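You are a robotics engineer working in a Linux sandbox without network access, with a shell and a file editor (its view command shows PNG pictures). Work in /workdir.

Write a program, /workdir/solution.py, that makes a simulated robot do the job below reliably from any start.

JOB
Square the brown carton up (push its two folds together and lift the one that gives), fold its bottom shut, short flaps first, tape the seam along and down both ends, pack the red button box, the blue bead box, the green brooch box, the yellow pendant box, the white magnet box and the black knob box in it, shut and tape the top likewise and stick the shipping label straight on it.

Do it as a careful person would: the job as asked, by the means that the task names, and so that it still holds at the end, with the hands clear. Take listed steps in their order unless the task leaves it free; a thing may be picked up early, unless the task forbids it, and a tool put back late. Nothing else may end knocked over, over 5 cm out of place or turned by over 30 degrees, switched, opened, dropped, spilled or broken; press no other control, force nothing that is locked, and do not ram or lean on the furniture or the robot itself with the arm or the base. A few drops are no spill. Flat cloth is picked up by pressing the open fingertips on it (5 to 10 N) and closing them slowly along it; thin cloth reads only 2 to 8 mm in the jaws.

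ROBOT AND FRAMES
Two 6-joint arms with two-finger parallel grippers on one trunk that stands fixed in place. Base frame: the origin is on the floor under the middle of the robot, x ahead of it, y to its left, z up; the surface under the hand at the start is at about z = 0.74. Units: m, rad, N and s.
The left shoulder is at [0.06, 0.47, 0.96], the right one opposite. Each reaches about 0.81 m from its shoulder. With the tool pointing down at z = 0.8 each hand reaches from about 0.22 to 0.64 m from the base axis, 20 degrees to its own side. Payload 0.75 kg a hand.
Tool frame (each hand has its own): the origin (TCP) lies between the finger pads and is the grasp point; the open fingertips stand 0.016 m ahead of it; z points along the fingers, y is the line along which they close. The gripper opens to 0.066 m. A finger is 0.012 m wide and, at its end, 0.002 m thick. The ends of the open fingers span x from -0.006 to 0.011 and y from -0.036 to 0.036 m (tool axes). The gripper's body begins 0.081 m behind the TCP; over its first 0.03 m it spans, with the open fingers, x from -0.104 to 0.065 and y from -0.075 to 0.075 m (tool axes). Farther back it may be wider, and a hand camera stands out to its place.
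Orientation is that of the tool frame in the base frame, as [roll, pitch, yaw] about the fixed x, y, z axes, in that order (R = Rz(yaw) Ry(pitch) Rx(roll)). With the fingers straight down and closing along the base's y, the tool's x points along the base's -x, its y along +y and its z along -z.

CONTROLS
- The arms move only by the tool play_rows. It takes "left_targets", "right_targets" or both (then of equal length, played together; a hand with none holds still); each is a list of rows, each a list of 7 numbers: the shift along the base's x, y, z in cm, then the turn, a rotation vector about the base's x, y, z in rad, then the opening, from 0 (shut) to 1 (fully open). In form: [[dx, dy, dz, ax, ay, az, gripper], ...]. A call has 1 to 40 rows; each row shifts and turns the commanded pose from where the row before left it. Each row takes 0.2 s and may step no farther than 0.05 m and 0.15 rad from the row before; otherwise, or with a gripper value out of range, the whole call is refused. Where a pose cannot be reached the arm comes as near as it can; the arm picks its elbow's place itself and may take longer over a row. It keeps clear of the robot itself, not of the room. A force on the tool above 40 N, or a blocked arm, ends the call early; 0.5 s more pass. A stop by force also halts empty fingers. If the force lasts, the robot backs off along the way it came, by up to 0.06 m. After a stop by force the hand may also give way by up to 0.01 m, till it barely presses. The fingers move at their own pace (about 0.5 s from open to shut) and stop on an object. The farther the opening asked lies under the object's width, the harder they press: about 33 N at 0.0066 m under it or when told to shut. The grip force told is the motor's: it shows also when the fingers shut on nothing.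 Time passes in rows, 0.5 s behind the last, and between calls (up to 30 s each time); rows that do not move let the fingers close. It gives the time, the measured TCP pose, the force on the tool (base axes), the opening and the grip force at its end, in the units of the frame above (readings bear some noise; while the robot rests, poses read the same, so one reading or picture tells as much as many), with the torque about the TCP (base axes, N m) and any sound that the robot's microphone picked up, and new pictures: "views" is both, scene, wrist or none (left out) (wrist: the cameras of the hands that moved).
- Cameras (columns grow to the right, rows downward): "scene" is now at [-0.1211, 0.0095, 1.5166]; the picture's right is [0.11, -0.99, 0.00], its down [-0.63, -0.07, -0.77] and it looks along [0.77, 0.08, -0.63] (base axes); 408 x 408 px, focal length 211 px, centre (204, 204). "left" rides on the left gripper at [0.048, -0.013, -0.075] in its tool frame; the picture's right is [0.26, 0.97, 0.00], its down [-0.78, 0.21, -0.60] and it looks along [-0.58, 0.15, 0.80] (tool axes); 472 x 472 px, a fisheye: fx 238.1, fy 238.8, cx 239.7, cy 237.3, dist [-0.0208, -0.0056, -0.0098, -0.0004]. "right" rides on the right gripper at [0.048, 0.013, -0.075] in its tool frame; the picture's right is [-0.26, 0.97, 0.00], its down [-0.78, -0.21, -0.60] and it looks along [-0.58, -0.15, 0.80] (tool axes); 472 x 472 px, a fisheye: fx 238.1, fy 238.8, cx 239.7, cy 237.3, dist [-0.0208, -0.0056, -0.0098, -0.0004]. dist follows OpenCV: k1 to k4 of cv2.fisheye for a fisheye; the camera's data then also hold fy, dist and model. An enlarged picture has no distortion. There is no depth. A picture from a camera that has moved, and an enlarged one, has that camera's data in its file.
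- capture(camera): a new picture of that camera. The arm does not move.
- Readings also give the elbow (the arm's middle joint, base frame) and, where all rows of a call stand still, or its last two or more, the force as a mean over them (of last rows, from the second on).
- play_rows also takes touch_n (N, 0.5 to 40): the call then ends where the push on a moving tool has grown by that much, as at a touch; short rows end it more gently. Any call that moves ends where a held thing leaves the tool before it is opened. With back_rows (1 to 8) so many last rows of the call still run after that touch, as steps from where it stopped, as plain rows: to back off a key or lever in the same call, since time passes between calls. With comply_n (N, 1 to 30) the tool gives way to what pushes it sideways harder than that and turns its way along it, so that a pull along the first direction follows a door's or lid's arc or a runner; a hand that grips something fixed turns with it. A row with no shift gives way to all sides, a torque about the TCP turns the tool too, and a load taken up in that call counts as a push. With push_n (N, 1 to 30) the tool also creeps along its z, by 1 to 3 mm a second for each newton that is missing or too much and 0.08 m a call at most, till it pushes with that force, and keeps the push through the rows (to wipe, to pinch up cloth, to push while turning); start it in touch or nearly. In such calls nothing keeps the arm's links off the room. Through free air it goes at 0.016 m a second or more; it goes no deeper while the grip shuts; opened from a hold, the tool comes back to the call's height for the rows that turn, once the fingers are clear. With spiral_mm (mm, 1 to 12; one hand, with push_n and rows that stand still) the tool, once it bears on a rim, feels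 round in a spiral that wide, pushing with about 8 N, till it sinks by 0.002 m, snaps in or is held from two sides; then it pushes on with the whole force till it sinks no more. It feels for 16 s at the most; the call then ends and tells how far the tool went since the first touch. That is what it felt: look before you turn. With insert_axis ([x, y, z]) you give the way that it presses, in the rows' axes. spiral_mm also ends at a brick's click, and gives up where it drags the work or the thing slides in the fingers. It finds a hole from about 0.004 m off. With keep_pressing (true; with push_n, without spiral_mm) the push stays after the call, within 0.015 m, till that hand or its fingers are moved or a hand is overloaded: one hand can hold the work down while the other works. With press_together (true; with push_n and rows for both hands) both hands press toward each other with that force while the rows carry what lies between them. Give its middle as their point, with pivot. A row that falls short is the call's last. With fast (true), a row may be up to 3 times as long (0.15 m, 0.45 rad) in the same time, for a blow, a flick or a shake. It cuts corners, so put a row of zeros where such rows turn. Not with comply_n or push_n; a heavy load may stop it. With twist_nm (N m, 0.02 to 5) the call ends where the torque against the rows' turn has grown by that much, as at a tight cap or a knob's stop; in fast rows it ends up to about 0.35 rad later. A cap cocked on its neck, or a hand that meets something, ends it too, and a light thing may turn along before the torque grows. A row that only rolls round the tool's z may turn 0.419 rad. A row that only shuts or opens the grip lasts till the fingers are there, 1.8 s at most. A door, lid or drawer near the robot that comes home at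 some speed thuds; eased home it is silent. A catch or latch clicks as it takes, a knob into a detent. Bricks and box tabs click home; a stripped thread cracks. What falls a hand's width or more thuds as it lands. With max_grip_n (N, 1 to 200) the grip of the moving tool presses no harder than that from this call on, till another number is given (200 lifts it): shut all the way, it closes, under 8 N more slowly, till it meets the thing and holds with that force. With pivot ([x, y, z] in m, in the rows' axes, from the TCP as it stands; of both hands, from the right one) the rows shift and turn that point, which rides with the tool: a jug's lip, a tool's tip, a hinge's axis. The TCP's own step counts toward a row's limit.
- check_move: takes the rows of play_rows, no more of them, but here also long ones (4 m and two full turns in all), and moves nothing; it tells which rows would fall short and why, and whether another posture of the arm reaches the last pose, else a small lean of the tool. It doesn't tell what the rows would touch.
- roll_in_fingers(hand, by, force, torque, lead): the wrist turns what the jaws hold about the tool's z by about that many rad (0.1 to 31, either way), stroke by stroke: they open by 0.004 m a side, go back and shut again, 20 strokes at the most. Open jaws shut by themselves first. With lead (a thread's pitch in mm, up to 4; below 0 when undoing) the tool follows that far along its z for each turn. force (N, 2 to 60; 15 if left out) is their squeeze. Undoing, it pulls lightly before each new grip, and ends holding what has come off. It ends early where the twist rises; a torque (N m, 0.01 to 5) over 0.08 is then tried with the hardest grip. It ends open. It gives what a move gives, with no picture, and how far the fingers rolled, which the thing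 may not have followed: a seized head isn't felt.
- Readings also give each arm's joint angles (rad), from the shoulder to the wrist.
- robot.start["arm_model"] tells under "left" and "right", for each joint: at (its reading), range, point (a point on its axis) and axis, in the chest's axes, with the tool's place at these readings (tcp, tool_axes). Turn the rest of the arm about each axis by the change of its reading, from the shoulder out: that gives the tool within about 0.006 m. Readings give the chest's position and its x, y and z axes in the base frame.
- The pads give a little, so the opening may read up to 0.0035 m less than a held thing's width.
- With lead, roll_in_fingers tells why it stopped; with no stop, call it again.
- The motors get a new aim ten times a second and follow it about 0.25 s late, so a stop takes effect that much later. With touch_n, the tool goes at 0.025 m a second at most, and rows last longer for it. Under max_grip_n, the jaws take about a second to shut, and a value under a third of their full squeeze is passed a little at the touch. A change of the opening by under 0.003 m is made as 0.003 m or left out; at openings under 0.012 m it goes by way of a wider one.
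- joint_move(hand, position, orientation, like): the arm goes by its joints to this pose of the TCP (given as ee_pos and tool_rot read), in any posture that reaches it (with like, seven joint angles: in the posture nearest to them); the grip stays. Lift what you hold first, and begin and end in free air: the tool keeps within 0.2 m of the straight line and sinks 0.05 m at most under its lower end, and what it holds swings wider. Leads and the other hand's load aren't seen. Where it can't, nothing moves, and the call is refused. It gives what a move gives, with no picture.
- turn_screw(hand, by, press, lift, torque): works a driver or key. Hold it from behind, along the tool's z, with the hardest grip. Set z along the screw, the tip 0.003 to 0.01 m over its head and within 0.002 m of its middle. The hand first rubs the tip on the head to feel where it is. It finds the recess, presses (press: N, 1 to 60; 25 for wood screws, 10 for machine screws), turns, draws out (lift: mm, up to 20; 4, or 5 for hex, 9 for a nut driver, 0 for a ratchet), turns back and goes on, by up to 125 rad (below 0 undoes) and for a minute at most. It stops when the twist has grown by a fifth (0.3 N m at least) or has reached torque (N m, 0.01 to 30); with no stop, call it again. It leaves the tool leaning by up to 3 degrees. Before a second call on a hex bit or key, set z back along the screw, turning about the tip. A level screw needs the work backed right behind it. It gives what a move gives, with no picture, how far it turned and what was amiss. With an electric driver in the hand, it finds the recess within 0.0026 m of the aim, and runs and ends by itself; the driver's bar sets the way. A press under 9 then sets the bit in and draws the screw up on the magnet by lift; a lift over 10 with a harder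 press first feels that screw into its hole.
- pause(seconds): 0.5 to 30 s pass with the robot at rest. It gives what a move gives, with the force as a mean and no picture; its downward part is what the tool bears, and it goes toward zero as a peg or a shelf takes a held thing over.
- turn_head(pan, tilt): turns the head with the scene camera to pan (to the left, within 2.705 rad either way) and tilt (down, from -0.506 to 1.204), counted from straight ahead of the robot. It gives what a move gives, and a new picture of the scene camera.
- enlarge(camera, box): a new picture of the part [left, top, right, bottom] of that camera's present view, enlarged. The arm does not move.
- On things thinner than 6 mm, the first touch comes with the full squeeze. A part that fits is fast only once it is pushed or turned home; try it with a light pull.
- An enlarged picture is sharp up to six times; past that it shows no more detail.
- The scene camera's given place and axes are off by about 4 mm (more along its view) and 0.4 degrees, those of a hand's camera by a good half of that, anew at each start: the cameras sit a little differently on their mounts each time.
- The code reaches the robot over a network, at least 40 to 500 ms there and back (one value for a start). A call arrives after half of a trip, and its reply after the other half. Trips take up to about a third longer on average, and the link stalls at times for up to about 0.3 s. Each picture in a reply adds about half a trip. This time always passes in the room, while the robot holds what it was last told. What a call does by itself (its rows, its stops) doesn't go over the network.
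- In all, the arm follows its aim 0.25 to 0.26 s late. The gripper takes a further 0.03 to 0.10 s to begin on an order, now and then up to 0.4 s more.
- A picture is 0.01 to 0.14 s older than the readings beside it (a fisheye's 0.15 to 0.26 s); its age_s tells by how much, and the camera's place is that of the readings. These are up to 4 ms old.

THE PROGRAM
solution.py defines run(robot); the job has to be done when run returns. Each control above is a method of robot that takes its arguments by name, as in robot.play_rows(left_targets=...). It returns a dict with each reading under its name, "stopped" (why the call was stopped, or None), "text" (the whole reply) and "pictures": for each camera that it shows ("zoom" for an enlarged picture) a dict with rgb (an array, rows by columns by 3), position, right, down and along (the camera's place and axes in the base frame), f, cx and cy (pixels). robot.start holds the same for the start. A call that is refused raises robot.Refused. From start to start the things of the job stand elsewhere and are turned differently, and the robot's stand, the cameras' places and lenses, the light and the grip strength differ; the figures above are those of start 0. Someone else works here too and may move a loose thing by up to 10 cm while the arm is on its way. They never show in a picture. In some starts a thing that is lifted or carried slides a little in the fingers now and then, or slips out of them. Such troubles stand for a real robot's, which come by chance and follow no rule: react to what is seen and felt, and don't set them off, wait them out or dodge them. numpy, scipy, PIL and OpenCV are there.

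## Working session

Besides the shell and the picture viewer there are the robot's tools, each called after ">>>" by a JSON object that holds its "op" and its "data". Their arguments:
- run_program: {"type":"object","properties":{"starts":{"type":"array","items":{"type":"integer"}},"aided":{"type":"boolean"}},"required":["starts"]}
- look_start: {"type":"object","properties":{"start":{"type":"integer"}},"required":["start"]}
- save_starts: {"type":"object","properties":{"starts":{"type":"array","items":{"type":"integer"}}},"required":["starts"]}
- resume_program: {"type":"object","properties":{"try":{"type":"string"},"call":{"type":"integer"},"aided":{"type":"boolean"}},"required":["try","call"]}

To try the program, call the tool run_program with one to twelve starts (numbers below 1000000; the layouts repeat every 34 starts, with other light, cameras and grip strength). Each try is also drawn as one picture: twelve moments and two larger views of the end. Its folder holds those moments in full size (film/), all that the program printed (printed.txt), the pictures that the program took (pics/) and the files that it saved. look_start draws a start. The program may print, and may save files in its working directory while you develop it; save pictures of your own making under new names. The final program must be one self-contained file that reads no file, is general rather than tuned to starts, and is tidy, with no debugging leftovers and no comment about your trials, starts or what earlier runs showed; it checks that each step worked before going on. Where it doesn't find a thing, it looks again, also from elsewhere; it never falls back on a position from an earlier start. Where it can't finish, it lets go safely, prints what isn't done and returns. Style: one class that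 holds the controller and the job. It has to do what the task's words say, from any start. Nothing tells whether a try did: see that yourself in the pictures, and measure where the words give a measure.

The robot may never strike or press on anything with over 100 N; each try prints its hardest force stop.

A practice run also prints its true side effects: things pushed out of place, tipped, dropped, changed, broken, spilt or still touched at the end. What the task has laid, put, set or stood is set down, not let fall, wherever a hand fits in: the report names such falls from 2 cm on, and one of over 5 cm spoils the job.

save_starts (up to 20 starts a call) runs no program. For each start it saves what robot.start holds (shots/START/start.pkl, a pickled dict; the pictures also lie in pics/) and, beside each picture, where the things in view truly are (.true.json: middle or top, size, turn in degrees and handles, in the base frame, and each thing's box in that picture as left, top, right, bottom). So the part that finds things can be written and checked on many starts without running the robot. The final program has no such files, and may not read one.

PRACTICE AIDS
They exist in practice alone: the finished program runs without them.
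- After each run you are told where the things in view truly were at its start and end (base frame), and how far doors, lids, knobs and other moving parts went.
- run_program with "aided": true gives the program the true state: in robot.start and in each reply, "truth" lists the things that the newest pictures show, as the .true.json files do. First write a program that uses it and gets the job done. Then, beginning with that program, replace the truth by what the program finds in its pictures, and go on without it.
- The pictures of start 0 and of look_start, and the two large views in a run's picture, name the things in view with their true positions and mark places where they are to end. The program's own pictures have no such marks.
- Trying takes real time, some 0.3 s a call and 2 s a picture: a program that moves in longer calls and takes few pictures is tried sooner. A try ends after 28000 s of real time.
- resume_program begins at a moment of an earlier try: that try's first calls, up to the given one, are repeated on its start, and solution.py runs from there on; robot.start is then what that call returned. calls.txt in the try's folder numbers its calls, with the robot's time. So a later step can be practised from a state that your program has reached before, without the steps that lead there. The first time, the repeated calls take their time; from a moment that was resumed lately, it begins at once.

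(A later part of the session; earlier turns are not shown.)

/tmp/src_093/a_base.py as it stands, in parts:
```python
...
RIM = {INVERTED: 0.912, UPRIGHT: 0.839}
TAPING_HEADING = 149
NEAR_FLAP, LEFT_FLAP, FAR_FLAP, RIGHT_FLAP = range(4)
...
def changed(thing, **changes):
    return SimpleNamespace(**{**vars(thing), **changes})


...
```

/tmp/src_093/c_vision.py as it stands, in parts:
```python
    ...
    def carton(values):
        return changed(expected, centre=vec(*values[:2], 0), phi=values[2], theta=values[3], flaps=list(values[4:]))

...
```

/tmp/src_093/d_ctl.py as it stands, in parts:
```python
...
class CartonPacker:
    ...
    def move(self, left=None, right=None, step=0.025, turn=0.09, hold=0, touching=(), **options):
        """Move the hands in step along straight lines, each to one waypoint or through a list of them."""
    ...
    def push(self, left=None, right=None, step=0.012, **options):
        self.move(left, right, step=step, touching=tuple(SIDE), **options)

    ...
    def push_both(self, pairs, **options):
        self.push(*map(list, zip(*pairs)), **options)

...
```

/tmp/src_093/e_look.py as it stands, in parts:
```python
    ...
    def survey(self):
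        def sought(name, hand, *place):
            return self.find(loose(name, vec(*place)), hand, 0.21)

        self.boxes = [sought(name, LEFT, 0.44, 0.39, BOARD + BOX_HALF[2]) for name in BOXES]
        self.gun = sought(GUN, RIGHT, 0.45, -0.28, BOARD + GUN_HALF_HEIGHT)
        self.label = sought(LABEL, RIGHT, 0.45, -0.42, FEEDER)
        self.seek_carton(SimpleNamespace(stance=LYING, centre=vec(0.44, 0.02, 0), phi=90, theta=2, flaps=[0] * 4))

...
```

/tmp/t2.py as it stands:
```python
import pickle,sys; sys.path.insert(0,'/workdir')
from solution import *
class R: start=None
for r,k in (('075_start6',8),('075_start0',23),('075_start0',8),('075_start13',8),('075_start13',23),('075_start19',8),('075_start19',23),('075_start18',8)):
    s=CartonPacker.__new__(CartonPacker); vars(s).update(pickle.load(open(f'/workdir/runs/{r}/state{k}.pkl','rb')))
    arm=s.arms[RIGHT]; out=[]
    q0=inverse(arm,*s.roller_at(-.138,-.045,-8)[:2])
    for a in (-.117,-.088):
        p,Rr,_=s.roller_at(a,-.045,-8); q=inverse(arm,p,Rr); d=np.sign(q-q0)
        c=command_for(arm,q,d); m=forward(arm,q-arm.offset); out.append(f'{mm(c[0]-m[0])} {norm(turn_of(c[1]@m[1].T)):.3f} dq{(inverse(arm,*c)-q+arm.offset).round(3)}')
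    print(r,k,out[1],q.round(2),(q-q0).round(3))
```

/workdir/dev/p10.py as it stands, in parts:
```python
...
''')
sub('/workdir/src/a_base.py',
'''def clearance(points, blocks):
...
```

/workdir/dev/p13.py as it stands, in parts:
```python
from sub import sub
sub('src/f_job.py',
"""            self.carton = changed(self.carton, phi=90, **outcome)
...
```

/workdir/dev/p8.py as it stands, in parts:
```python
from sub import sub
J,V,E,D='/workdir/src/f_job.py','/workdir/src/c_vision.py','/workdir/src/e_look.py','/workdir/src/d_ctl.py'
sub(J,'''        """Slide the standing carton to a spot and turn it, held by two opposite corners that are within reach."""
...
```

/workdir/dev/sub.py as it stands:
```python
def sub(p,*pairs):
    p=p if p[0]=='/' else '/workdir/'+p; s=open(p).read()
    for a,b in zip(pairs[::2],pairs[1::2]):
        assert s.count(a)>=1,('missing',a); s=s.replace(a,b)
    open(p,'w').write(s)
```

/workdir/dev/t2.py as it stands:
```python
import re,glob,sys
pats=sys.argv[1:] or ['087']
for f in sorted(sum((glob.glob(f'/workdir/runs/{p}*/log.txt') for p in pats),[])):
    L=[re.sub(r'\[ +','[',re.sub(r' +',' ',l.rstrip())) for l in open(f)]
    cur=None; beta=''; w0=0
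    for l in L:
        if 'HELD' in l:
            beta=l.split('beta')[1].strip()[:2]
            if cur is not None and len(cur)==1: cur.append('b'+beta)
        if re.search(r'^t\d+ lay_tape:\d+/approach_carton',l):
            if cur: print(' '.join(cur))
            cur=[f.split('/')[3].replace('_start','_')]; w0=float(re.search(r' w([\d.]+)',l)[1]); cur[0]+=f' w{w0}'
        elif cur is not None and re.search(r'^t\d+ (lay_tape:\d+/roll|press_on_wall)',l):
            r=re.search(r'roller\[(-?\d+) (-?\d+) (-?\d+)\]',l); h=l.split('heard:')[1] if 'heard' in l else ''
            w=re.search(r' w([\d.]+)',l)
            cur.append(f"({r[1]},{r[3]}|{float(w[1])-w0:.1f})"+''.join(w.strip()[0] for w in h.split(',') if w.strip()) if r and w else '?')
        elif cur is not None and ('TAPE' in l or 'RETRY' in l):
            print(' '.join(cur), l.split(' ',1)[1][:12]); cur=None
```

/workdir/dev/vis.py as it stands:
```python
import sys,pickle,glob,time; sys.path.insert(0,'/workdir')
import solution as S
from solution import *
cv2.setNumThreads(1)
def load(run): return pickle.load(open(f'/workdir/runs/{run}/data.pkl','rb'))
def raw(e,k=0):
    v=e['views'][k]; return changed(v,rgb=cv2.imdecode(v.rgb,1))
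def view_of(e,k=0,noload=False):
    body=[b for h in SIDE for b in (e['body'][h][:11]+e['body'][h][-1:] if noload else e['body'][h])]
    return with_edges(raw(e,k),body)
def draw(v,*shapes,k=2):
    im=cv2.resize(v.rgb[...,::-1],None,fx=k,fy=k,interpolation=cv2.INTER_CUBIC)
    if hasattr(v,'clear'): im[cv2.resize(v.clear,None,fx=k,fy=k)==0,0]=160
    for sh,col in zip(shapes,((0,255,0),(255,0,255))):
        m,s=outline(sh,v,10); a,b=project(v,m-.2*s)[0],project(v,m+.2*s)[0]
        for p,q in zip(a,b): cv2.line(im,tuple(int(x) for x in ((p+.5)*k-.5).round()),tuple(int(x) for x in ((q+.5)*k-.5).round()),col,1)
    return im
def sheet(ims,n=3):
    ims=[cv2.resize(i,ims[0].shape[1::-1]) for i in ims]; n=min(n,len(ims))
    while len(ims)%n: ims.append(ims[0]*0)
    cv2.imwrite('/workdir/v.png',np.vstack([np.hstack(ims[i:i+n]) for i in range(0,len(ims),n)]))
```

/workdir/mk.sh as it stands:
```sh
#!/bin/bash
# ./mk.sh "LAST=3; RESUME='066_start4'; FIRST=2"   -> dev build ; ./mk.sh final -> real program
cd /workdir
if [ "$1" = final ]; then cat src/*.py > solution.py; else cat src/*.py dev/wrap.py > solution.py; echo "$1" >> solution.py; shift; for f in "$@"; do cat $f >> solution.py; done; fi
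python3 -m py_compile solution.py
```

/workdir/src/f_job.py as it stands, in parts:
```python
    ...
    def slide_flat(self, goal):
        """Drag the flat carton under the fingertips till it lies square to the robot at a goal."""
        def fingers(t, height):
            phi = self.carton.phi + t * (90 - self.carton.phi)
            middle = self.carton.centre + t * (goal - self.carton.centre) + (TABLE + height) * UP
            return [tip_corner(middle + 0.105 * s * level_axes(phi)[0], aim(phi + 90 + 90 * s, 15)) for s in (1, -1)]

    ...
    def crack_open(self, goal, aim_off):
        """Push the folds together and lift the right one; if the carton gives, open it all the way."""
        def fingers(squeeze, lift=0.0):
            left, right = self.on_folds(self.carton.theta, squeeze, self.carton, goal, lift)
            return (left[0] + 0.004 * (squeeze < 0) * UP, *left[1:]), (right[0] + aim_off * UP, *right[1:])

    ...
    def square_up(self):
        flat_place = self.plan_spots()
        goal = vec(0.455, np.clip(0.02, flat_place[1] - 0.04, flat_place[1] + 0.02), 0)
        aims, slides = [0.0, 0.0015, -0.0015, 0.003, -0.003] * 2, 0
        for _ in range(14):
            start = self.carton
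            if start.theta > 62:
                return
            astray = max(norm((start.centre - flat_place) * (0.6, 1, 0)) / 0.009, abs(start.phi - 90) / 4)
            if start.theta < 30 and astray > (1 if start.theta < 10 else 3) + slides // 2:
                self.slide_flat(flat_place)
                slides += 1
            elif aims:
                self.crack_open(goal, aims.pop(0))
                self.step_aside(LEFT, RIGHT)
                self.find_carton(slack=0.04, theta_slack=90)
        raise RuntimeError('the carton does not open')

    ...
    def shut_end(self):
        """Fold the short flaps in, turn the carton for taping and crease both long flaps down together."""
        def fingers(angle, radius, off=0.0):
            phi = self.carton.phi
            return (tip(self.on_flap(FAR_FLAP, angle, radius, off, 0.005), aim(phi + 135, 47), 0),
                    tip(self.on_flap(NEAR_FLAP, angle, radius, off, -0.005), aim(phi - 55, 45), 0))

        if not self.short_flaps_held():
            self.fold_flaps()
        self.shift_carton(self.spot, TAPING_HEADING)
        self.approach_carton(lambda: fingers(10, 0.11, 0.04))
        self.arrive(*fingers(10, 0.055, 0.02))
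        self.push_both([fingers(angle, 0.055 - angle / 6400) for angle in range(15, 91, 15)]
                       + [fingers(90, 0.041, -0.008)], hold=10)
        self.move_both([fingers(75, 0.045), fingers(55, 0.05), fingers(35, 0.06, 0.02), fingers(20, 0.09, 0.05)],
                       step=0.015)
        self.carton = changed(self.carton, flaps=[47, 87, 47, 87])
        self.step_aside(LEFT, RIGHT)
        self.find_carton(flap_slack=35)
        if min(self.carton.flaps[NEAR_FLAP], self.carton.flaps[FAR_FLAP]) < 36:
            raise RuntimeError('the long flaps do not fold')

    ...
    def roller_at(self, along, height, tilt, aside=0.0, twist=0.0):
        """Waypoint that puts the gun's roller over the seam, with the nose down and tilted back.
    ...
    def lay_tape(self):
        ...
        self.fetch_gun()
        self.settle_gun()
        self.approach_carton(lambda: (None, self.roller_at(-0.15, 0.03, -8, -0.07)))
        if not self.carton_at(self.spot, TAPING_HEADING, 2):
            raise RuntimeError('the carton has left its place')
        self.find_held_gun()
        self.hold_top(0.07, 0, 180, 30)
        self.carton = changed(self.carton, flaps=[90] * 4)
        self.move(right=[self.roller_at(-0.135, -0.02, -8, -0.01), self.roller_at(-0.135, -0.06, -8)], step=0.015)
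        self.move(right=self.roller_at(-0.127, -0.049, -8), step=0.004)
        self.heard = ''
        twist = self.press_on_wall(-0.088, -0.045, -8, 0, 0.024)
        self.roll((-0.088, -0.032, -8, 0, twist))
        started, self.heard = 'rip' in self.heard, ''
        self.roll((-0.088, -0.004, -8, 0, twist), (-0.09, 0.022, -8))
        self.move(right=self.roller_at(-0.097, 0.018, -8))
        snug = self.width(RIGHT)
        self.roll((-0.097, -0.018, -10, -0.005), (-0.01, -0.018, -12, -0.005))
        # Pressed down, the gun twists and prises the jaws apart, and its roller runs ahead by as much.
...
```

```bash
cd /workdir && for r in runs/08[6-9]_* runs/09*; do c=$(grep -c "LOOK crack_open.*/find_carton" $r/log.txt); s=$(grep -c "LOOK slide_flat.*/find_carton" $r/log.txt); [ $c -gt 0 ] && echo -n "${r##*start}:$c/$s "; done; echo; sed -n '/== 2/,/t201/p' runs/093_start177/log.txt | grep "slide_flat.*find_c\|1197\|1198\|1195" | cut -c1-150 | awk 'NR<5 || !/1195/ || (++n%4==0)'; sed -n '/t330/,/t358/p' runs/093_start177/log.txt | grep "1197\|1198\|1195" | cut -c1-150 | awk '!/1195/ || (++n%4==0)'
```

```text
2:1/1 3:2/1 47:1/1 48:1/1 50:4/2 7:6/4 36:6/3 40:8/4 41:3/3 45:1/1 46:1/2 51:3/2 52:1/1 102:3/2 103:1/1 106:3/2 108:2/1 110:5/2 116:1/1 41:3/2 45:1/1 47:1/1 49:1/1 110:2/1 136:2/1 137:1/1 139:1/1 141:6/2 143:2/2 145:3/2 148:1/1 152:1/1 153:1/1 155:1/2 47:2/1 110:2/1 136:1/1 155:1/1 47:1/1 170:3/1 171:1/1 172:1/1 173:1/1 174:1/1 175:1/1 176:2/1 177:9/3 178:1/1 179:3/2 183:2/2 189:3/1 
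t121   LOOK slide_flat:1166/find_carton lyi [386 -40] phi93 th4 f[0 0 0 0] q0.24 off [10 -2] err[ 2 -1] -0 2 lyi tf[0 0 0 0] tilt[2 0 1]
t127 crack_open:1195/move l[372 160 759] e[-2 -1  0] F[-5  4  2] w52.8 r[ 398 -238  768] e[-1  1  1] F[2 1 3] w52.8
t128 crack_open:1195/move l[373 156 759] e[-2 -1  0] F[-5  5  2] w52.8 r[ 397 -236  766] e[-1  0 -1] F[-6 -4  2] w52.8
t128 crack_open:1195/move l[374 154 759] e[-1  0  0] F[-5  5  2] w52.8 r[ 398 -234  767] e[0 0 0] F[-6 -3  2] w52.8
t131 crack_open:1197/push l[377 146 759] e[2 3 2] F[-5 10  5] w52.8 r[ 397 -226  766] e[ 0 -4  0] F[-6 -8  3] w53.2
t133 crack_open:1198/push_both l[375 141 758] e[-1 -1  1] F[ 0 -1 -3] w52.8 r[ 395 -191  833] e[0 1 3] F[-1  0 -5] w52.8
t149   LOOK slide_flat:1166/find_carton lyi [380 -39] phi90 th4 f[0 0 0 0] q0.23 off [ 4 -1] err[ 1 -2] -1 2 lyi tf[0 0 0 0] tilt[1 0 1]
t156 crack_open:1195/move l[376 155 760] e[-1 -1  1] F[-6  5  1] w52.8 r[ 384 -232  768] e[-1 -1 -1] F[-6 -3  1] w52.8
t158 crack_open:1197/push l[377 145 758] e[0 0 2] F[-6  8  5] w52.8 r[ 385 -222  769] e[ 1 -2  1] F[-5 -4  3] w52.8
t160 crack_open:1198/push_both l[377 142 760] e[-1 -3  2] F[ 1  0 -3] w52.8 r[ 386 -191  832] e[2 0 2] F[ 1  0 -5] w52.8
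t173 crack_open:1195/move l[378 150 759] e[ 1  1 -1] F[-6  8  3] w52.8 r[ 387 -239  767] e[0 0 0] F[-6 -4  2] w52.8
t175 crack_open:1197/push l[382 143 759] e[5 5 2] F[-9 17 14] w52.8 r[ 387 -230  766] e[ 0 -2  0] F[-5 -6  3] w52.8
t178 crack_open:1198/push_both l[380 137 759] e[3 0 1] F[ 2  1 -1] w52.8 r[ 387 -196  833] e[1 1 2] F[-1  0 -4] w52.8
t191 crack_open:1195/move l[379 145 761] e[2 0 1] F[-6  6  1] w52.8 r[ 383 -243  769] e[ 0  0 -1] F[ 6  3 -4] w52.8
t193 crack_open:1197/push l[379 133 759] e[1 0 2] F[-5  5  4] w52.8 r[ 386 -232  771] e[2 0 1] F[-7 -4  2] w52.8
t196 crack_open:1198/push_both l[378 133 758] e[0 0 0] F[ 1  1 -3] w53.2 r[ 386 -202  832] e[4 0 2] F[-1  0 -4] w52.8
t336 crack_open:1195/move l[386 152 762] e[ 3 -1  2] F[-5  5  2] w52.8 r[ 378 -229  765] e[ 0  0 -1] F[-3 -2  0] w52.8
t337 crack_open:1197/push l[387 148 759] e[4 3 3] F[-6 10  4] w53.2 r[ 379 -225  766] e[ 1 -4  1] F[-6 -7  2] w53.2
t340 crack_open:1198/push_both l[385 142 760] e[ 2 -2  2] F[ 2 -2 -3] w52.8 r[ 382 -191  833] e[3 0 4] F[ 2  3 -4] w52.8
t355 crack_open:1195/move l[383 147 760] e[-1  0  0] F[-5  5  2] w52.8 r[ 377 -236  765] e[1 0 0] F[-3 -3  2] w52.8
t356 crack_open:1197/push l[386 141 759] e[2 3 2] F[-6 12  6] w53.2 r[ 375 -232  763] e[ 0 -4 -2] F[-6 -8  4] w52.8
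t358 crack_open:1198/push_both l[388 146 758] e[4 9 1] F[-2 13  0] w53.2 r[ 381 -212  826] e[  4 -13  -1] F[ -2 -13   0] w52.8
```

```bash
cd /workdir && cat > dev/t10.py <<'E'
import re,glob,sys,numpy as np
rows=[]
for r in sorted(sum((glob.glob(f'/workdir/runs/{p}*') for p in sys.argv[1:]),[])):
    try: L=open(r+'/log.txt').read().split('\n')
    except: continue
    cur=None; o=[]
    for l in L:
        if re.search(r'LOOK crack_open:\d+/approach',l):
            m=re.search(r'th(\d+) .*err\[\s*(\S+)\s+(\S+)\] (\S+) (\S+)',l)
            cur=m and dict(th=int(m[1]),ey=int(m[3]),eth=float(m[5]))
        elif cur and re.search(r'crack_open:\d+/push ',l):
            v=[list(map(int,x.split())) for x in re.findall(r'\[([^]]*)\]',l)]; cur.update(z=v[3][2],zc=v[3][2]-v[4][2],sq=v[1][1]-v[4][1],lz=v[0][2])
        elif cur and re.search(r'LOOK crack_open:\d+/find',l) and 'z' in cur:
            m=re.search(r'th(\d+) .*tilt\[\s*\S+\s+\S+\s+(\S+)\]',l)
            if m and cur['th']-cur['eth']<4:
                res='OK' if int(m[1])>20 else 'un' if int(m[2])>15 else '--'
                rows.append((cur['z'],cur['z']-cur['lz'],cur['th'],cur['sq'],res)); o.append(f"th{cur['th']} z{cur['z']-760} sq{cur['sq']} {res}")
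    if len(o)>2: print(r[-12:],' | '.join(o))
for k,n in enumerate(('z','z-lz','th','sq')):
    print(n,' '.join(f"{v}:{sum(r[4]=='OK' for r in rows if r[k]==v)}+{sum(r[4]=='un' for r in rows if r[k]==v)}/{sum(r[k]==v for r in rows)}" for v in sorted({r[k] for r in rows})))
E
python3 dev/t10.py 08 09 | cut -c1-200
```

```text
s/084_start2 th4 z8 sq4 -- | th3 z5 sq6 -- | th2 z0 sq7 OK
s/084_start5 th4 z8 sq5 -- | th3 z5 sq7 -- | th4 z8 sq4 -- | th2 z7 sq6 -- | th2 z-1 sq7 un | th3 z3 sq7 OK
/086_start50 th4 z8 sq3 -- | th3 z5 sq7 -- | th2 z-1 sq6 un | th2 z3 sq7 OK
s/086_start7 th4 z8 sq6 -- | th3 z7 sq7 -- | th4 z5 sq7 -- | th4 z11 sq4 -- | th2 z-1 sq6 un | th2 z3 sq7 OK
/087_start36 th4 z7 sq5 -- | th4 z8 sq1 -- | th4 z3 sq6 un | th2 z6 sq8 -- | th4 z3 sq9 -- | th2 z1 sq8 OK
/087_start40 th4 z7 sq0 -- | th2 z7 sq0 -- | th3 z3 sq7 -- | th2 z7 sq5 -- | th2 z-2 sq6 un | th3 z3 sq7 -- | th3 z7 sq2 -- | th2 z0 sq7 OK
/087_start41 th4 z9 sq4 -- | th3 z5 sq7 -- | th3 z3 sq7 OKTraceback (most recent call last):
  File "/workdir/dev/t10.py", line 12, in <module>
    v=[list(map(int,x.split())) for x in re.findall(r'\[([^]]*)\]',l)]; cur.update(z=v[3][2],zc=v[3][2]-v[4][2],sq=v[1][1]-v[4][1],lz=v[0][2])
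                                                                                     ~^^^
IndexError: list index out of range
```

```bash
cd /workdir && sed -i "s|elif cur and re.search(r'crack_open:\\\\d+/push ',l):|elif cur and re.search(r'crack_open:\\\\d+/push l',l):|" dev/t10.py && python3 dev/t10.py 08 09 | cut -c1-220 | tail -16
```

```text
/087_start41 th4 z9 sq4 -- | th3 z5 sq7 -- | th3 z3 sq7 OK
/087_start51 th4 z6 sq17 -- | th3 z10 sq7 -- | th2 z2 sq7 OK
090_start102 th4 z9 sq-1 -- | th3 z8 sq4 -- | th2 z0 sq7 OK
090_start106 th4 z6 sq8 -- | th4 z9 sq4 -- | th2 z1 sq8 OK
090_start110 th4 z7 sq0 -- | th4 z10 sq4 -- | th4 z6 sq9 -- | th4 z14 sq-1 -- | th4 z3 sq9 OK
/090_start41 th4 z9 sq2 -- | th3 z4 sq7 -- | th3 z1 sq6 OK
091_start141 th4 z8 sq6 -- | th2 z5 sq8 -- | th2 z0 sq7 un | th3 z8 sq7 -- | th2 z-1 sq8 un | th2 z1 sq6 OK
091_start145 th4 z8 sq7 -- | th4 z9 sq4 -- | th3 z2 sq7 OK
093_start170 th2 z-1 sq8 un | th3 z4 sq7 -- | th2 z-1 sq7 OK
093_start177 th4 z6 sq7 -- | th4 z9 sq2 -- | th4 z6 sq7 -- | th4 z11 sq0 -- | th4 z-1 sq7 un | th3 z5 sq7 -- | th4 z10 sq6 -- | th3 z6 sq7 -- | th2 z3 sq7 OK
093_start179 th4 z8 sq8 -- | th2 z8 sq3 -- | th3 z2 sq7 OK
093_start189 th4 z8 sq5 -- | th2 z-2 sq7 un | th4 z3 sq8 OK
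z 758:0+2/2 759:1+7/8 760:5+1/6 761:16+0/16 762:14+0/14 763:24+1/28 764:6+0/11 765:0+0/9 766:0+0/7 767:0+0/8 768:0+0/16 769:0+0/10 770:0+0/3 771:0+0/2 774:0+0/1
z-lz -2:1+0/1 -1:0+1/1 0:0+5/5 1:2+4/6 2:7+0/7 3:16+1/17 4:19+0/19 5:15+0/19 6:3+0/9 7:2+0/13 8:1+0/3 9:0+0/12 10:0+0/17 11:0+0/6 12:0+0/5 16:0+0/1
th 2:53+9/68 3:11+0/29 4:2+2/44
sq -1:0+0/3 0:0+0/5 1:0+0/2 2:0+0/3 3:0+0/4 4:0+0/8 5:0+0/5 6:10+4/19 7:24+5/48 8:27+2/36 9:4+0/6 10:1+0/1 17:0+0/1
```

```bash
cd /workdir && grep -h "LOOK crack_open.*approach" runs/08*/log.txt runs/09*/log.txt | python3 -c "
import sys,re,collections
C=collections.Counter()
for l in sys.stdin:
    m=re.search(r'th(\d+) .*err\[\s*(\S+)\s+(\S+)\] (\S+) (\S+)',l)
    if m: C[(int(m[1]),int(int(m[1])-float(m[5])))]+=1
print(sorted(C.items()))"; for r in runs/08[4-9]* runs/09*; do grep -m1 "LOOK crack_open.*approach" $r/log.txt | grep -q " th2 " && grep -m1 "crack_open:[0-9]*/push l" $r/log.txt | sed -E 's/.* r\[ *\S+ +\S+ +(\S+)\].*/\1/'; done | sort | uniq -c | tr '\n' ' '
```

```text
[((2, 2), 68), ((3, 2), 30), ((4, 2), 44), ((23, 24), 1), ((33, 33), 1)]
      2 759       2 760      11 761       5 762       7 763       1 764 
```

```bash
cd /workdir && cat > dev/p14.py <<'E'
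from sub import sub
sub('src/f_job.py',
"""        for _ in range(14):
            start = self.carton
""","""        for _ in range(14):
            # Pictures tell the height of a flat carton's upper fold less well than it is known.
            start = self.carton = changed(self.carton, theta=FLAT) if self.carton.theta < FLAT + 4 else self.carton
""",
'''turn the carton for taping and crease both long flaps down together."""''',
'''turn the carton for taping and crease both long flaps down.

        The far one goes first, so that the hand on it keeps the carton from sliding."""''',
"""        self.push_both([fingers(angle, 0.055 - angle / 6400) for angle in range(15, 91, 15)]
                       + [fingers(90, 0.041, -0.008)], hold=10)
""","""        far, near = zip(*[fingers(angle, 0.055 - angle / 6400) for angle in range(15, 91, 15)], fingers(90, 0.041, -0.008))
        self.push(left=list(far))
        self.push(right=list(near), hold=10)
""",
"""        self.move(right=[self.roller_at(-0.135, -0.02, -8, -0.01), self.roller_at(-0.135, -0.06, -8)], step=0.015)
        self.move(right=self.roller_at(-0.127, -0.049, -8), step=0.004)
""","""        # The gun swings in from the wrist; stretched out any farther, the shoulder could not raise it again.
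        self.move(right=[self.roller_at(-0.135, -0.02, -1, -0.01), self.roller_at(-0.135, -0.06, -1)], step=0.015)
        self.move(right=self.roller_at(-0.127, -0.049, -2.5), step=0.004)
""")
sub('src/a_base.py',"TAPING_HEADING = 149","FLAT, TAPING_HEADING = 2, 153")
sub('src/e_look.py',"phi=90, theta=2,","phi=90, theta=FLAT,")
E
cd dev && python3 p14.py && cd .. && ./mk.sh "LIMIT=7200" && timeout 550 python3 dev/mock2.py 19 0 7 12 2>&1 | cut -c1-150
```

```text
19 725 s 385 calls 83 pics; 0 726 s 385 calls 83 pics; 7 727 s 385 calls 83 pics; 12 714 s 380 calls 81 pics; 
park:998/wait_at -reach right 12:-0.597 19:-0.596 0:-0.589 7:-0.588 (4)
slide_flat:1184/approach_carton -reach right 19:-0.583 (1)
settle_gun:1561/push arms 19:0.000 0:0.000 7:0.000 12:0.000 (4)
settle_gun:1562/move arms 19:0.000 0:0.000 7:0.000 12:0.000 (4)
lay_tape:1653/roll q5 right 19:0.174 7:0.176 0:0.186 12:0.205 (4)
hold_top:1619/push arms 7:0.012 0:0.012 12:0.012 19:0.012 (4)
press_on_wall:1603/roll arms 0:0.007 19:0.007 7:0.007 12:0.007 (4)
lay_tape:1662/roll arms 0:0.007 19:0.007 7:0.007 12:0.007 (4)
lay_tape:1664/roll arms 7:0.007 12:0.007 19:0.007 0:0.007 (4)
grip_gun:1493/arrive things right 19:0.011 12:0.011 0:0.011 7:0.011 (4)
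grip_gun:1494/grip things right 19:0.011 12:0.011 0:0.011 7:0.011 (4)
lay_tape:1654/move q5 right 7:0.215 19:0.217 0:0.233 12:0.236 (4)
lay_tape:1664/roll things right 19:0.008 0:0.008 7:0.008 12:0.008 (4)
lay_tape:1665/move things right 19:0.011 0:0.011 7:0.011 12:0.011 (4)
return_gun:1583/withdraw things right 19:0.006 0:0.006 7:0.006 12:0.006 (4)
grip_gun:1493/arrive q5 right 7:0.225 (1)
grip_gun:1494/grip q5 right 7:0.225 (1)
return_gun:1579/travel q5 right 7:0.248 (1)
return_gun:1580/push q5 right 7:0.240 (1)
return_gun:1583/withdraw q5 right 7:0.240 (1)
pick_box:1756/approach -reach left 7:-0.583 (1)
shift_carton:1433/arrive -reach left 12:-0.586 (1)
shift_carton:1434/push_both -reach left 12:-0.584 (1)
```

```bash
cd /workdir && ./mk.sh "LIMIT=3000; LAST=8; TRIES=2"
```

```text
(no output)
```

>>> {"op": "run_program", "data": {"starts": [176,177,204,180], "aided": true}}

```text
start 176: the program ran to its end; ended at 378 s after 188 calls; force stops 0; side effects: none; picture: runs/094_start176/film.png
truly, at the start (base frame, m): red button box middle [0.396, 0.338, 0.769], turned -82.0 degrees; brown carton inside top [0.406, 0.065, 0.818], turned -103.0 degrees; blue bead box middle [0.404, 0.244, 0.769], turned -89.0 degrees; green brooch box middle [0.485, 0.346, 0.769], turned -84.0 degrees; yellow pendant box middle [0.494, 0.252, 0.769], turned -82.0 degrees; white magnet box middle [0.575, 0.354, 0.769], turned -89.0 degrees; black knob box middle [0.583, 0.26, 0.769], turned -84.0 degrees; shipping label middle [0.483, -0.435, 0.827], turned -91.0 degrees; brown carton back bottom flap middle [0.329, -0.071, 0.751], turned to 0.0 degrees (shut 90.0, open 0.0); brown carton back wall middle [0.413, -0.09, 0.751], turned to 178.0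 degrees (shut 90.0, open 0.0); brown carton front bottom flap middle [0.363, 0.075, 0.742], turned to 0.0 degrees (shut 90.0, open 0.0); brown carton back top flap middle [0.497, -0.11, 0.751], turned to 0.0 degrees (shut 90.0, open 0.0); brown carton left bottom flap middle [0.374, 0.104, 0.748], turned to 0.0 degrees (shut 90.0, open 0.0); brown carton left wall middle [0.454, 0.085, 0.748], turned to 2.0 degrees (shut 90.0, open 0.0); brown carton front top flap middle [0.531, 0.036, 0.742], turned to 0.0 degrees (shut 90.0, open 0.0); brown carton left top flap middle [0.534, 0.066, 0.748], turned to 0.0 degrees (shut 90.0, open 0.0)
truly, at the end (base frame, m): brown carton middle [0.359, -0.073, 0.864], turned -24.0 degrees; red button box middle [0.396, 0.338, 0.769], turned -82.0 degrees; brown carton inside top [0.39, -0.003, 0.906], turned -24.0 degrees; blue bead box middle [0.404, 0.244, 0.769], turned -89.0 degrees; green brooch box middle [0.485, 0.346, 0.769], turned -84.0 degrees; yellow pendant box middle [0.494, 0.252, 0.769], turned -82.0 degrees; white magnet box middle [0.575, 0.354, 0.769], turned -89.0 degrees; black knob box middle [0.583, 0.26, 0.769], turned -84.0 degrees; shipping label middle [0.483, -0.435, 0.827], turned -91.0 degrees; red tape gun middle [0.489, -0.289, 0.781], turned -1.0 degrees; tape board middle [0.489, -0.363, 0.746], turned -91.0 degrees; brown carton back bottom flap middle [0.407, 0.032, 0.912], turned to 90.3 degrees (shut 90.0, open 0.0); brown carton back wall middle [0.423, 0.067, 0.864], turned to 91.0 degrees (shut 90.0, open 0.0); label feeder middle [0.509, -0.435, 0.789], turned -91.0 degrees; brown carton left bottom flap middle [0.328, 0.024, 0.908], turned to 90.0 degrees (shut 90.0, open 0.0); brown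 carton right bottom flap middle [0.454, -0.03, 0.908], turned to 90.0 degrees (shut 90.0, open 0.0)
truly, parts that move: brown carton back bottom flap turns from 90 (shut) to 0 (open) degrees: 0 at the start, -1.7 to 90.3 on the way, 90.3 at the end; brown carton back wall turns from 90 (shut) to 0 (open) degrees: 178 at the start, 45 to 178 on the way, 91 at the end; brown carton front bottom flap turns from 90 (shut) to 0 (open) degrees: 0 at the start, -0.3 to 90.3 on the way, 90.2 at the end; brown carton back top flap turns from 90 (shut) to 0 (open) degrees: 0 at the start, 0 to 0.2 on the way, 0 at the end; brown carton left bottom flap turns from 90 (shut) to 0 (open) degrees: 0 at the start, 0 to 108.8 on the way, 90 at the end; brown carton left wall turns from 90 (shut) to 0 (open) degrees: 2 at the start, 2 to 135 on the way, 89 at the end; brown carton front top flap turns from 90 (shut) to 0 (open) degrees: 0 at the start, -0.4 to 1.4 on the way, 1.4 at the end; brown carton left top flap turns from 90 (shut) to 0 (open) degrees: 0 at the start, 0 to 0 on the way, 0 at the end
t378 END inv [391  -3] phi156 th89 f[90 90 90 90] tilt[1 1 0] age11 real 507

start 177: the program ran to its end; ended at 369 s after 193 calls; force stops 0; side effects: none; picture: runs/094_start177/film.png
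truly, at the start (base frame, m): brown carton middle [0.381, 0.035, 0.742], turned -79.0 degrees; red button box middle [0.33, 0.325, 0.769], turned -87.0 degrees; brown carton inside top [0.34, 0.027, 0.818], turned -79.0 degrees; blue bead box middle [0.329, 0.231, 0.769], turned -94.0 degrees; green brooch box middle [0.42, 0.325, 0.769], turned -89.0 degrees; yellow pendant box middle [0.419, 0.231, 0.769], turned -87.0 degrees; white magnet box middle [0.51, 0.325, 0.769], turned -94.0 degrees; black knob box middle [0.509, 0.231, 0.769], turned -89.0 degrees; shipping label middle [0.449, -0.467, 0.827], turned -92.0 degrees; brown carton back bottom flap middle [0.325, -0.128, 0.751], turned to 0.0 degrees (shut 90.0, open 0.0); brown carton back wall middle [0.41, -0.112, 0.751], turned to 178.0 degrees (shut 90.0, open 0.0); brown carton front bottom flap middle [0.297, 0.019, 0.742], turned to 0.0 degrees (shut 90.0, open 0.0); brown carton left bottom flap middle [0.295, 0.049, 0.748], turned to 0.0 degrees (shut 90.0, open 0.0); brown carton left wall middle [0.376, 0.065, 0.748], turned to 2.0 degrees (shut 90.0, open 0.0); brown carton back top flap middle [0.495, -0.095, 0.751], turned to 0.0 degrees (shut 90.0, open 0.0); brown carton front top flap middle [0.466, 0.052, 0.742], turned to 0.0 degrees (shut 90.0, open 0.0)
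truly, at the end (base frame, m): brown carton middle [0.355, -0.075, 0.864], turned -25.0 degrees; red button box middle [0.33, 0.325, 0.769], turned -87.0 degrees; brown carton inside top [0.387, -0.006, 0.906], turned -25.0 degrees; blue bead box middle [0.329, 0.231, 0.769], turned -94.0 degrees; green brooch box middle [0.42, 0.325, 0.769], turned -89.0 degrees; yellow pendant box middle [0.419, 0.231, 0.769], turned -87.0 degrees; white magnet box middle [0.51, 0.325, 0.769], turned -94.0 degrees; black knob box middle [0.509, 0.231, 0.769], turned -89.0 degrees; shipping label middle [0.449, -0.467, 0.827], turned -92.0 degrees; red tape gun middle [0.46, -0.322, 0.781], turned -2.0 degrees; tape board middle [0.457, -0.396, 0.746], turned -92.0 degrees; brown carton back bottom flap middle [0.407, 0.028, 0.912], turned to 90.3 degrees (shut 90.0, open 0.0); label feeder middle [0.475, -0.468, 0.789], turned -92.0 degrees; brown carton back wall middle [0.423, 0.063, 0.864], turned to 91.3 degrees (shut 90.0, open 0.0); brown carton left bottom flap middle [0.326, 0.022, 0.908], turned to 90.0 degrees (shut 90.0, open 0.0); brown carton right bottom flap middle [0.452, -0.034, 0.908], turned to 90.0 degrees (shut 90.0, open 0.0)
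truly, parts that move: brown carton back bottom flap turns from 90 (shut) to 0 (open) degrees: 0 at the start, -1.7 to 90.3 on the way, 90.3 at the end; brown carton back wall turns from 90 (shut) to 0 (open) degrees: 178 at the start, 45 to 178 on the way, 91.3 at the end; brown carton front bottom flap turns from 90 (shut) to 0 (open) degrees: 0 at the start, -0.4 to 90.3 on the way, 90.3 at the end; brown carton left bottom flap turns from 90 (shut) to 0 (open) degrees: 0 at the start, 0 to 108.8 on the way, 90 at the end; brown carton left wall turns from 90 (shut) to 0 (open) degrees: 2 at the start, 2 to 135 on the way, 88.6 at the end; brown carton back top flap turns from 90 (shut) to 0 (open) degrees: 0 at the start, 0 to 2.1 on the way, 2.1 at the end; brown carton front top flap turns from 90 (shut) to 0 (open) degrees: 0 at the start, -0.4 to 2.5 on the way, 1.7 at the end; brown carton left top flap turns from 90 (shut) to 0 (open) degrees: 0 at the start, 0 to 0 on the way, 0 at the end
t369 END inv [389  -6] phi155 th89 f[90 90 90 90] tilt[0 1 0] age11 real 481

start 204: the program ran to its end; ended at 411 s after 185 calls; force stops 0; side effects: none; picture: runs/094_start204/film.png
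truly, at the start (base frame, m): red button box middle [0.393, 0.474, 0.769], turned -82.0 degrees; brown carton inside top [0.462, 0.195, 0.818], turned -105.0 degrees; blue bead box middle [0.402, 0.381, 0.769], turned -89.0 degrees; green brooch box middle [0.483, 0.483, 0.769], turned -84.0 degrees; yellow pendant box middle [0.492, 0.389, 0.769], turned -82.0 degrees; white magnet box middle [0.572, 0.491, 0.769], turned -89.0 degrees; black knob box middle [0.581, 0.398, 0.769], turned -84.0 degrees; shipping label middle [0.493, -0.32, 0.827], turned -87.0 degrees; brown carton back bottom flap middle [0.381, 0.062, 0.751], turned to 0.0 degrees (shut 90.0, open 0.0); brown carton back wall middle [0.464, 0.039, 0.751], turned to 178.0 degrees (shut 90.0, open 0.0); brown carton front bottom flap middle [0.419, 0.206, 0.742], turned to 0.0 degrees (shut 90.0, open 0.0); brown carton left bottom flap middle [0.431, 0.234, 0.748], turned to 0.0 degrees (shut 90.0, open 0.0); brown carton back top flap middle [0.548, 0.017, 0.751], turned to 0.0 degrees (shut 90.0, open 0.0); brown carton left wall middle [0.511, 0.213, 0.748], turned to 2.0 degrees (shut 90.0, open 0.0); red tape gun middle [0.49, -0.173, 0.781], turned 3.0 degrees; order board middle [0.487, 0.436, 0.746], turned -85.0 degrees
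truly, at the end (base frame, m): brown carton middle [0.363, -0.05, 0.864], turned -24.0 degrees; red button box middle [0.393, 0.474, 0.769], turned -82.0 degrees; brown carton inside top [0.394, 0.02, 0.906], turned -24.0 degrees; blue bead box middle [0.402, 0.381, 0.769], turned -89.0 degrees; green brooch box middle [0.483, 0.483, 0.769], turned -84.0 degrees; yellow pendant box middle [0.492, 0.389, 0.769], turned -82.0 degrees; white magnet box middle [0.572, 0.491, 0.769], turned -89.0 degrees; black knob box middle [0.581, 0.398, 0.769], turned -84.0 degrees; shipping label middle [0.493, -0.32, 0.827], turned -87.0 degrees; red tape gun middle [0.495, -0.173, 0.781], turned 3.0 degrees; tape board middle [0.495, -0.248, 0.746], turned -87.0 degrees; brown carton back bottom flap middle [0.412, 0.054, 0.912], turned to 90.3 degrees (shut 90.0, open 0.0); label feeder middle [0.519, -0.319, 0.789], turned -87.0 degrees; brown carton right wall middle [0.493, -0.024, 0.864], turned to 89.0 degrees (shut 90.0, open 0.0); brown carton back wall middle [0.428, 0.089, 0.864], turned to 91.0 degrees (shut 90.0, open 0.0); brown carton front top flap middle [0.363, -0.05, 0.778], turned to 1.0 degrees (shut 90.0, open 0.0)
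truly, parts that move: brown carton back bottom flap turns from 90 (shut) to 0 (open) degrees: 0 at the start, -1.7 to 90.3 on the way, 90.3 at the end; brown carton back wall turns from 90 (shut) to 0 (open) degrees: 178 at the start, 45 to 178 on the way, 91 at the end; brown carton front bottom flap turns from 90 (shut) to 0 (open) degrees: 0 at the start, 0 to 90.3 on the way, 90.3 at the end; brown carton left bottom flap turns from 90 (shut) to 0 (open) degrees: 0 at the start, 0 to 110.3 on the way, 90 at the end; brown carton back top flap turns from 90 (shut) to 0 (open) degrees: 0 at the start, -0.5 to 1.2 on the way, 1.2 at the end; brown carton left wall turns from 90 (shut) to 0 (open) degrees: 2 at the start, 2 to 135 on the way, 89 at the end; brown carton left top flap turns from 90 (shut) to 0 (open) degrees: 0 at the start, 0 to 0 on the way, 0 at the end; brown carton front top flap turns from 90 (shut) to 0 (open) degrees: 0 at the start, -1.4 to 1.5 on the way, 1 at the end
t411 END inv [395  19] phi156 th89 f[90 90 90 90] tilt[1 1 0] age12 real 523

start 180: the program ran to its end; ended at 406 s after 184 calls; force stops 0; side effects: none; picture: runs/094_start180/film.png
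truly, at the start (base frame, m): red button box middle [0.337, 0.368, 0.769], turned -85.0 degrees; brown carton inside top [0.392, 0.075, 0.818], turned -94.0 degrees; blue bead box middle [0.34, 0.274, 0.769], turned -92.0 degrees; green brooch box middle [0.427, 0.371, 0.769], turned -87.0 degrees; yellow pendant box middle [0.43, 0.277, 0.769], turned -85.0 degrees; white magnet box middle [0.517, 0.374, 0.769], turned -92.0 degrees; black knob box middle [0.52, 0.28, 0.769], turned -87.0 degrees; shipping label middle [0.449, -0.414, 0.827], turned -88.0 degrees; brown carton back bottom flap middle [0.338, -0.071, 0.751], turned to 0.0 degrees (shut 90.0, open 0.0); brown carton back wall middle [0.424, -0.077, 0.751], turned to 178.0 degrees (shut 90.0, open 0.0); brown carton front bottom flap middle [0.348, 0.078, 0.742], turned to 0.0 degrees (shut 90.0, open 0.0); brown carton left bottom flap middle [0.354, 0.108, 0.748], turned to 0.0 degrees (shut 90.0, open 0.0); brown carton left wall middle [0.436, 0.102, 0.748], turned to 2.0 degrees (shut 90.0, open 0.0); brown carton back top flap middle [0.51, -0.083, 0.751], turned to 0.0 degrees (shut 90.0, open 0.0); brown carton front top flap middle [0.52, 0.066, 0.742], turned to 0.0 degrees (shut 90.0, open 0.0); brown carton left top flap middle [0.518, 0.097, 0.748], turned to 0.0 degrees (shut 90.0, open 0.0)
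truly, at the end (base frame, m): brown carton middle [0.358, -0.076, 0.864], turned -26.0 degrees; red button box middle [0.337, 0.368, 0.769], turned -85.0 degrees; brown carton inside top [0.392, -0.007, 0.906], turned -26.0 degrees; blue bead box middle [0.34, 0.274, 0.769], turned -92.0 degrees; green brooch box middle [0.427, 0.371, 0.769], turned -87.0 degrees; yellow pendant box middle [0.43, 0.277, 0.769], turned -85.0 degrees; white magnet box middle [0.517, 0.374, 0.769], turned -92.0 degrees; black knob box middle [0.52, 0.28, 0.769], turned -87.0 degrees; shipping label middle [0.449, -0.414, 0.827], turned -88.0 degrees; red tape gun middle [0.449, -0.268, 0.781], turned 2.0 degrees; tape board middle [0.452, -0.342, 0.746], turned -88.0 degrees; brown carton back bottom flap middle [0.412, 0.027, 0.912], turned to 90.3 degrees (shut 90.0, open 0.0); brown carton back wall middle [0.428, 0.061, 0.864], turned to 91.2 degrees (shut 90.0, open 0.0); label feeder middle [0.475, -0.414, 0.789], turned -88.0 degrees; brown carton left bottom flap middle [0.331, 0.022, 0.908], turned to 90.0 degrees (shut 90.0, open 0.0); brown carton right bottom flap middle [0.455, -0.037, 0.908], turned to 90.0 degrees (shut 90.0, open 0.0)
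truly, parts that move: brown carton back bottom flap turns from 90 (shut) to 0 (open) degrees: 0 at the start, -1.6 to 90.3 on the way, 90.3 at the end; brown carton back wall turns from 90 (shut) to 0 (open) degrees: 178 at the start, 45 to 178 on the way, 91.2 at the end; brown carton front bottom flap turns from 90 (shut) to 0 (open) degrees: 0 at the start, -0.1 to 90.3 on the way, 90.2 at the end; brown carton left bottom flap turns from 90 (shut) to 0 (open) degrees: 0 at the start, 0 to 108.3 on the way, 90 at the end; brown carton left wall turns from 90 (shut) to 0 (open) degrees: 2 at the start, 2 to 135 on the way, 88.8 at the end; brown carton back top flap turns from 90 (shut) to 0 (open) degrees: 0 at the start, 0 to 0.2 on the way, 0.2 at the end; brown carton front top flap turns from 90 (shut) to 0 (open) degrees: 0 at the start, -0.1 to 0.9 on the way, 0.9 at the end; brown carton left top flap turns from 90 (shut) to 0 (open) degrees: 0 at the start, 0 to 0 on the way, 0 at the end
t406 END inv [393  -7] phi154 th89 f[90 90 90 90] tilt[1 1 0] age13 real 529
```

```bash
cd /workdir && python3 dev/t10.py 094 | head -1; for r in runs/094_*; do echo ${r: -3}; grep "LOOK shut_end\|LOOK fold_flaps" $r/log.txt | sed -E 's/.*LOOK //; s/ err.*//' | cut -c1-110; sed -n '/== 6/,$p' $r/log.txt | grep -m1 -A7 "hold_top.*/push" | tail -7 | sed -E 's/^t[0-9]+ //; s/ r\[[^]]*\]//' | tr -s ' '; done; python3 dev/t2.py 094
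```

```text
z 760:1+0/1 761:2+0/2 763:1+0/1
176
fold_flaps:1394/find_carton inv [385 -13] phi84 th88 f[20 80 45 88] q0.28 off [-4  0]
shut_end:1454/approach_carton inv [389  -4] phi155 th88 f[20 80 45 88] q0.23 off [0 0]
shut_end:1463/find_carton inv [390  -7] phi156 th88 f[46 87 52 87] q0.26 off [ 1 -3]
lay_tape:1639/move e[ 0 1 -2] F[ 2 0 -1] w21.9 roller[-134 0 -62] q5 0.68
lay_tape:1640/move e[0 1 0] F[ 0 0 -10] w21.9 roller[-128 1 -49] q5 0.70
press_on_wall:1603/roll e[ 9 -10 1] F[16 5 -4] w22.6 roller[-109 -6 -47] q5 0.71 heard: rip
press_on_wall:1603/roll e[ 9 -10 3] F[-6 -7 -6] w23.0 roller[-104 -5 -43] q5 0.73
press_on_wall:1603/roll e[ 10 -11 3] F[-5 -6 -5] w23.5 roller[-101 -5 -42] q5 0.75
lay_tape:1643/roll e[ 10 -12 0] F[ 4 -2 -10] w23.7 roller[-99 -6 -31] q5 0.77 heard: rip
lay_tape:1645/roll e[0 0 5] F[ -1 0 -10] w21.8 roller[-89 1 27] q5 0.87 heard: rip
177
fold_flaps:1394/find_carton inv [384 -15] phi85 th90 f[20 80 48 90] q0.25 off [-3 -1]
shut_end:1454/approach_carton inv [390  -4] phi155 th90 f[20 80 48 90] q0.21 off [0 0]
shut_end:1463/find_carton inv [392  -3] phi155 th90 f[46 87 53 88] q0.25 off [2 2]
lay_tape:1639/move e[ 1 0 -1] F[ 1 0 -1] w22.0 roller[-135 0 -60] q5 0.62
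lay_tape:1640/move e[0 1 2] F[ 0 0 -10] w22.0 roller[-128 2 -47] q5 0.62
press_on_wall:1603/roll e[ 8 -10 1] F[15 4 -3] w22.7 roller[-107 -5 -46] q5 0.64 heard: rip
press_on_wall:1603/roll e[ 9 -11 1] F[-4 -6 -5] w23.4 roller[-101 -6 -44] q5 0.67
press_on_wall:1603/roll e[ 10 -10 0] F[-4 -6 -4] w23.4 roller[-99 -5 -44] q5 0.68
lay_tape:1643/roll e[ 9 -10 0] F[ 4 -2 -10] w23.8 roller[-96 -5 -30] q5 0.70 heard: rip
lay_tape:1645/roll e[-2 0 2] F[ 0 -1 -8] w21.7 roller[-88 -1 24] q5 0.76 heard: rip
180
fold_flaps:1394/find_carton inv [389 -14] phi84 th90 f[20 89 48 92] q0.27 off [-2  1]
shut_end:1454/approach_carton inv [390  -5] phi154 th90 f[20 89 48 92] q0.21 off [0 0]
shut_end:1463/find_carton inv [388  -7] phi154 th90 f[50 86 52 87] q0.25 off [-1 -2]
lay_tape:1639/move e[ 1 1 -1] F[ 1 0 -1] w21.8 roller[-135 -1 -61] q5 0.61
lay_tape:1640/move e[-1 0 2] F[ 1 0 -9] w21.8 roller[-127 0 -47] q5 0.63
press_on_wall:1603/roll e[ 10 -10 1] F[14 4 -4] w22.3 roller[-112 -4 -47] q5 0.63 heard: rip
lay_tape:1643/roll e[10 -9 -1] F[ 5 -3 -9] w22.3 roller[-111 -3 -36] q5 0.65 heard: rip
lay_tape:1645/roll e[ 1 -1 4] F[-1 -1 -8] w21.8 roller[-92 0 26] q5 0.76 heard: rip
lay_tape:1646/move e[ 3 -1 0] F[-10 -4 -8] w21.8 roller[-99 1 18] q5 0.76
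lay_tape:1648/roll e[-1 -1 20] F[8 5 4] w23.1 roller[-6 1 3] q5 0.56 heard: rip, rip, rip, rip
204
fold_flaps:1394/find_carton inv [391  21] phi87 th88 f[20 76 46 84] q0.27 off [-5 -1]
shut_end:1454/approach_carton inv [393  25] phi156 th88 f[20 76 46 84] q0.19 off [1 0]
shut_end:1463/find_carton inv [394  25] phi156 th88 f[46 86 52 90] q0.25 off [1 0]
lay_tape:1639/move e[-1 2 -2] F[2 1 0] w21.8 roller[-133 1 -62] q5 0.63
lay_tape:1640/move e[1 0 2] F[-1 1 -9] w21.8 roller[-129 1 -47] q5 0.65
press_on_wall:1603/roll e[ 9 -10 1] F[17 4 -3] w22.4 roller[-110 -4 -46] q5 0.64 heard: rip
press_on_wall:1603/roll e[ 9 -10 1] F[-5 -8 -4] w22.8 roller[-107 -5 -46] q5 0.66
lay_tape:1643/roll e[ 10 -11 0] F[ 5 -2 -10] w22.8 roller[-107 -6 -34] q5 0.68 heard: rip
lay_tape:1645/roll e[ 0 -2 3] F[ 0 0 -10] w21.8 roller[-91 -1 25] q5 0.77 heard: rip
lay_tape:1646/move e[-1 1 0] F[-12 -7 -8] w21.8 roller[-95 1 18] q5 0.77
094_176 w21.8 b31 (-109,-47|0.8)r (-104,-43|1.2) (-101,-42|1.7) (-99,-31|1.9)r (-89,27|0.0)r (-5,-1|2.2)rrrr (75,1|2.2)rrr (106,-9|2.4)r (105,-18|2.4) (104,-34|2.5)r TAPE True
094_177 w22.0 b26 (-107,-46|0.7)r (-101,-44|1.4) (-99,-44|1.4) (-96,-30|1.8)r (-88,24|-0.3)r (-7,1|1.8)rrrr (74,3|1.8)rrr (107,-9|1.4)r (105,-19|1.4) (105,-36|1.4)r TAPE True
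094_180 w21.8 b27 (-112,-47|0.5)r (-111,-36|0.5)r (-92,26|0.0)r (-6,3|1.3)rrrr (83,4|1.3)rrr (107,-7|1.4)r (106,-16|1.4)r (105,-32|1.6)r TAPE True
094_204 w21.8 b26 (-110,-46|0.6)r (-107,-46|1.0) (-107,-34|1.0)r (-91,25|0.0)r (-7,1|1.7)rrrr (78,3|1.7)rrr (110,-12|1.3)r (108,-20|1.3) (108,-35|1.3)r TAPE True
```

```bash
cd /workdir && ls runs/094_start176/film | tr '\n' ' '; cat dev/x4.py; cat dev/tl.py
```

```text
00_0s.png 01_18s.png 02_35s.png 03_52s.png 04_96s.png 05_126s.png 06_153s.png 07_192s.png 08_229s.png 09_276s.png 10_324s.png 11_378s.png class Tails(Own):
    """at the end, looks at both end walls"""
    def dab_label(s):
        super().dab_label(); s.say('DONE', loud=True)
        with suppress(RuntimeError):
            s.shift_carton(s.spot, 90)
            s.travel(*[(s.carton.centre + vec(0, k * 0.2, 0.85), aim(-90 * k, 25), 1) for k in (1, -1)])
            s.note('tails', [s.hand_view(h) for h in SIDE] + [s.scene_view(s.on_top(0, 0, 0), .15)], s.carton, None)
from vis import *
ims=[]
for run in sorted(glob.glob(f'/workdir/runs/{sys.argv[1]}*')):
    run=run.split('/')[-1]
    for e in load(run):
        if e['kind']=='tails':
            c=e['carton']; u,v=level_axes(c.phi); row=[]
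            for k,s in ((1,-1),(0,1)):
                a,z=np.meshgrid(np.linspace(-.06,.06,192),np.linspace(.85,.73,192))
                P=c.centre+s*.109*u+a[...,None]*v+z[...,None]*UP
                im=np.ascontiguousarray(np.stack([colours_at(raw(e,k),p) for p in P]).clip(0,255).astype(np.uint8)[...,::-1])
                for mmv in range(0,101,10): cv2.line(im,(0,int((10+mmv)*1.6)),(8 if mmv%50 else 16,int((10+mmv)*1.6)),(0,255,0),1)
                row.append(im)
            im=np.hstack(row); cv2.putText(im,run[9:]+' far | near',(20,12),0,.45,(255,255,255),1); ims.append(im)
sheet(ims,3)
```

```bash
cd /workdir && sed -i 's/FLAT, TAPING_HEADING = 2, 153/FLAT, TAPING_HEADING = 2, 151/' src/a_base.py
./mk.sh "LIMIT=7200; CLASS='Tails'" dev/x4.py
```

```text
(no output)
```

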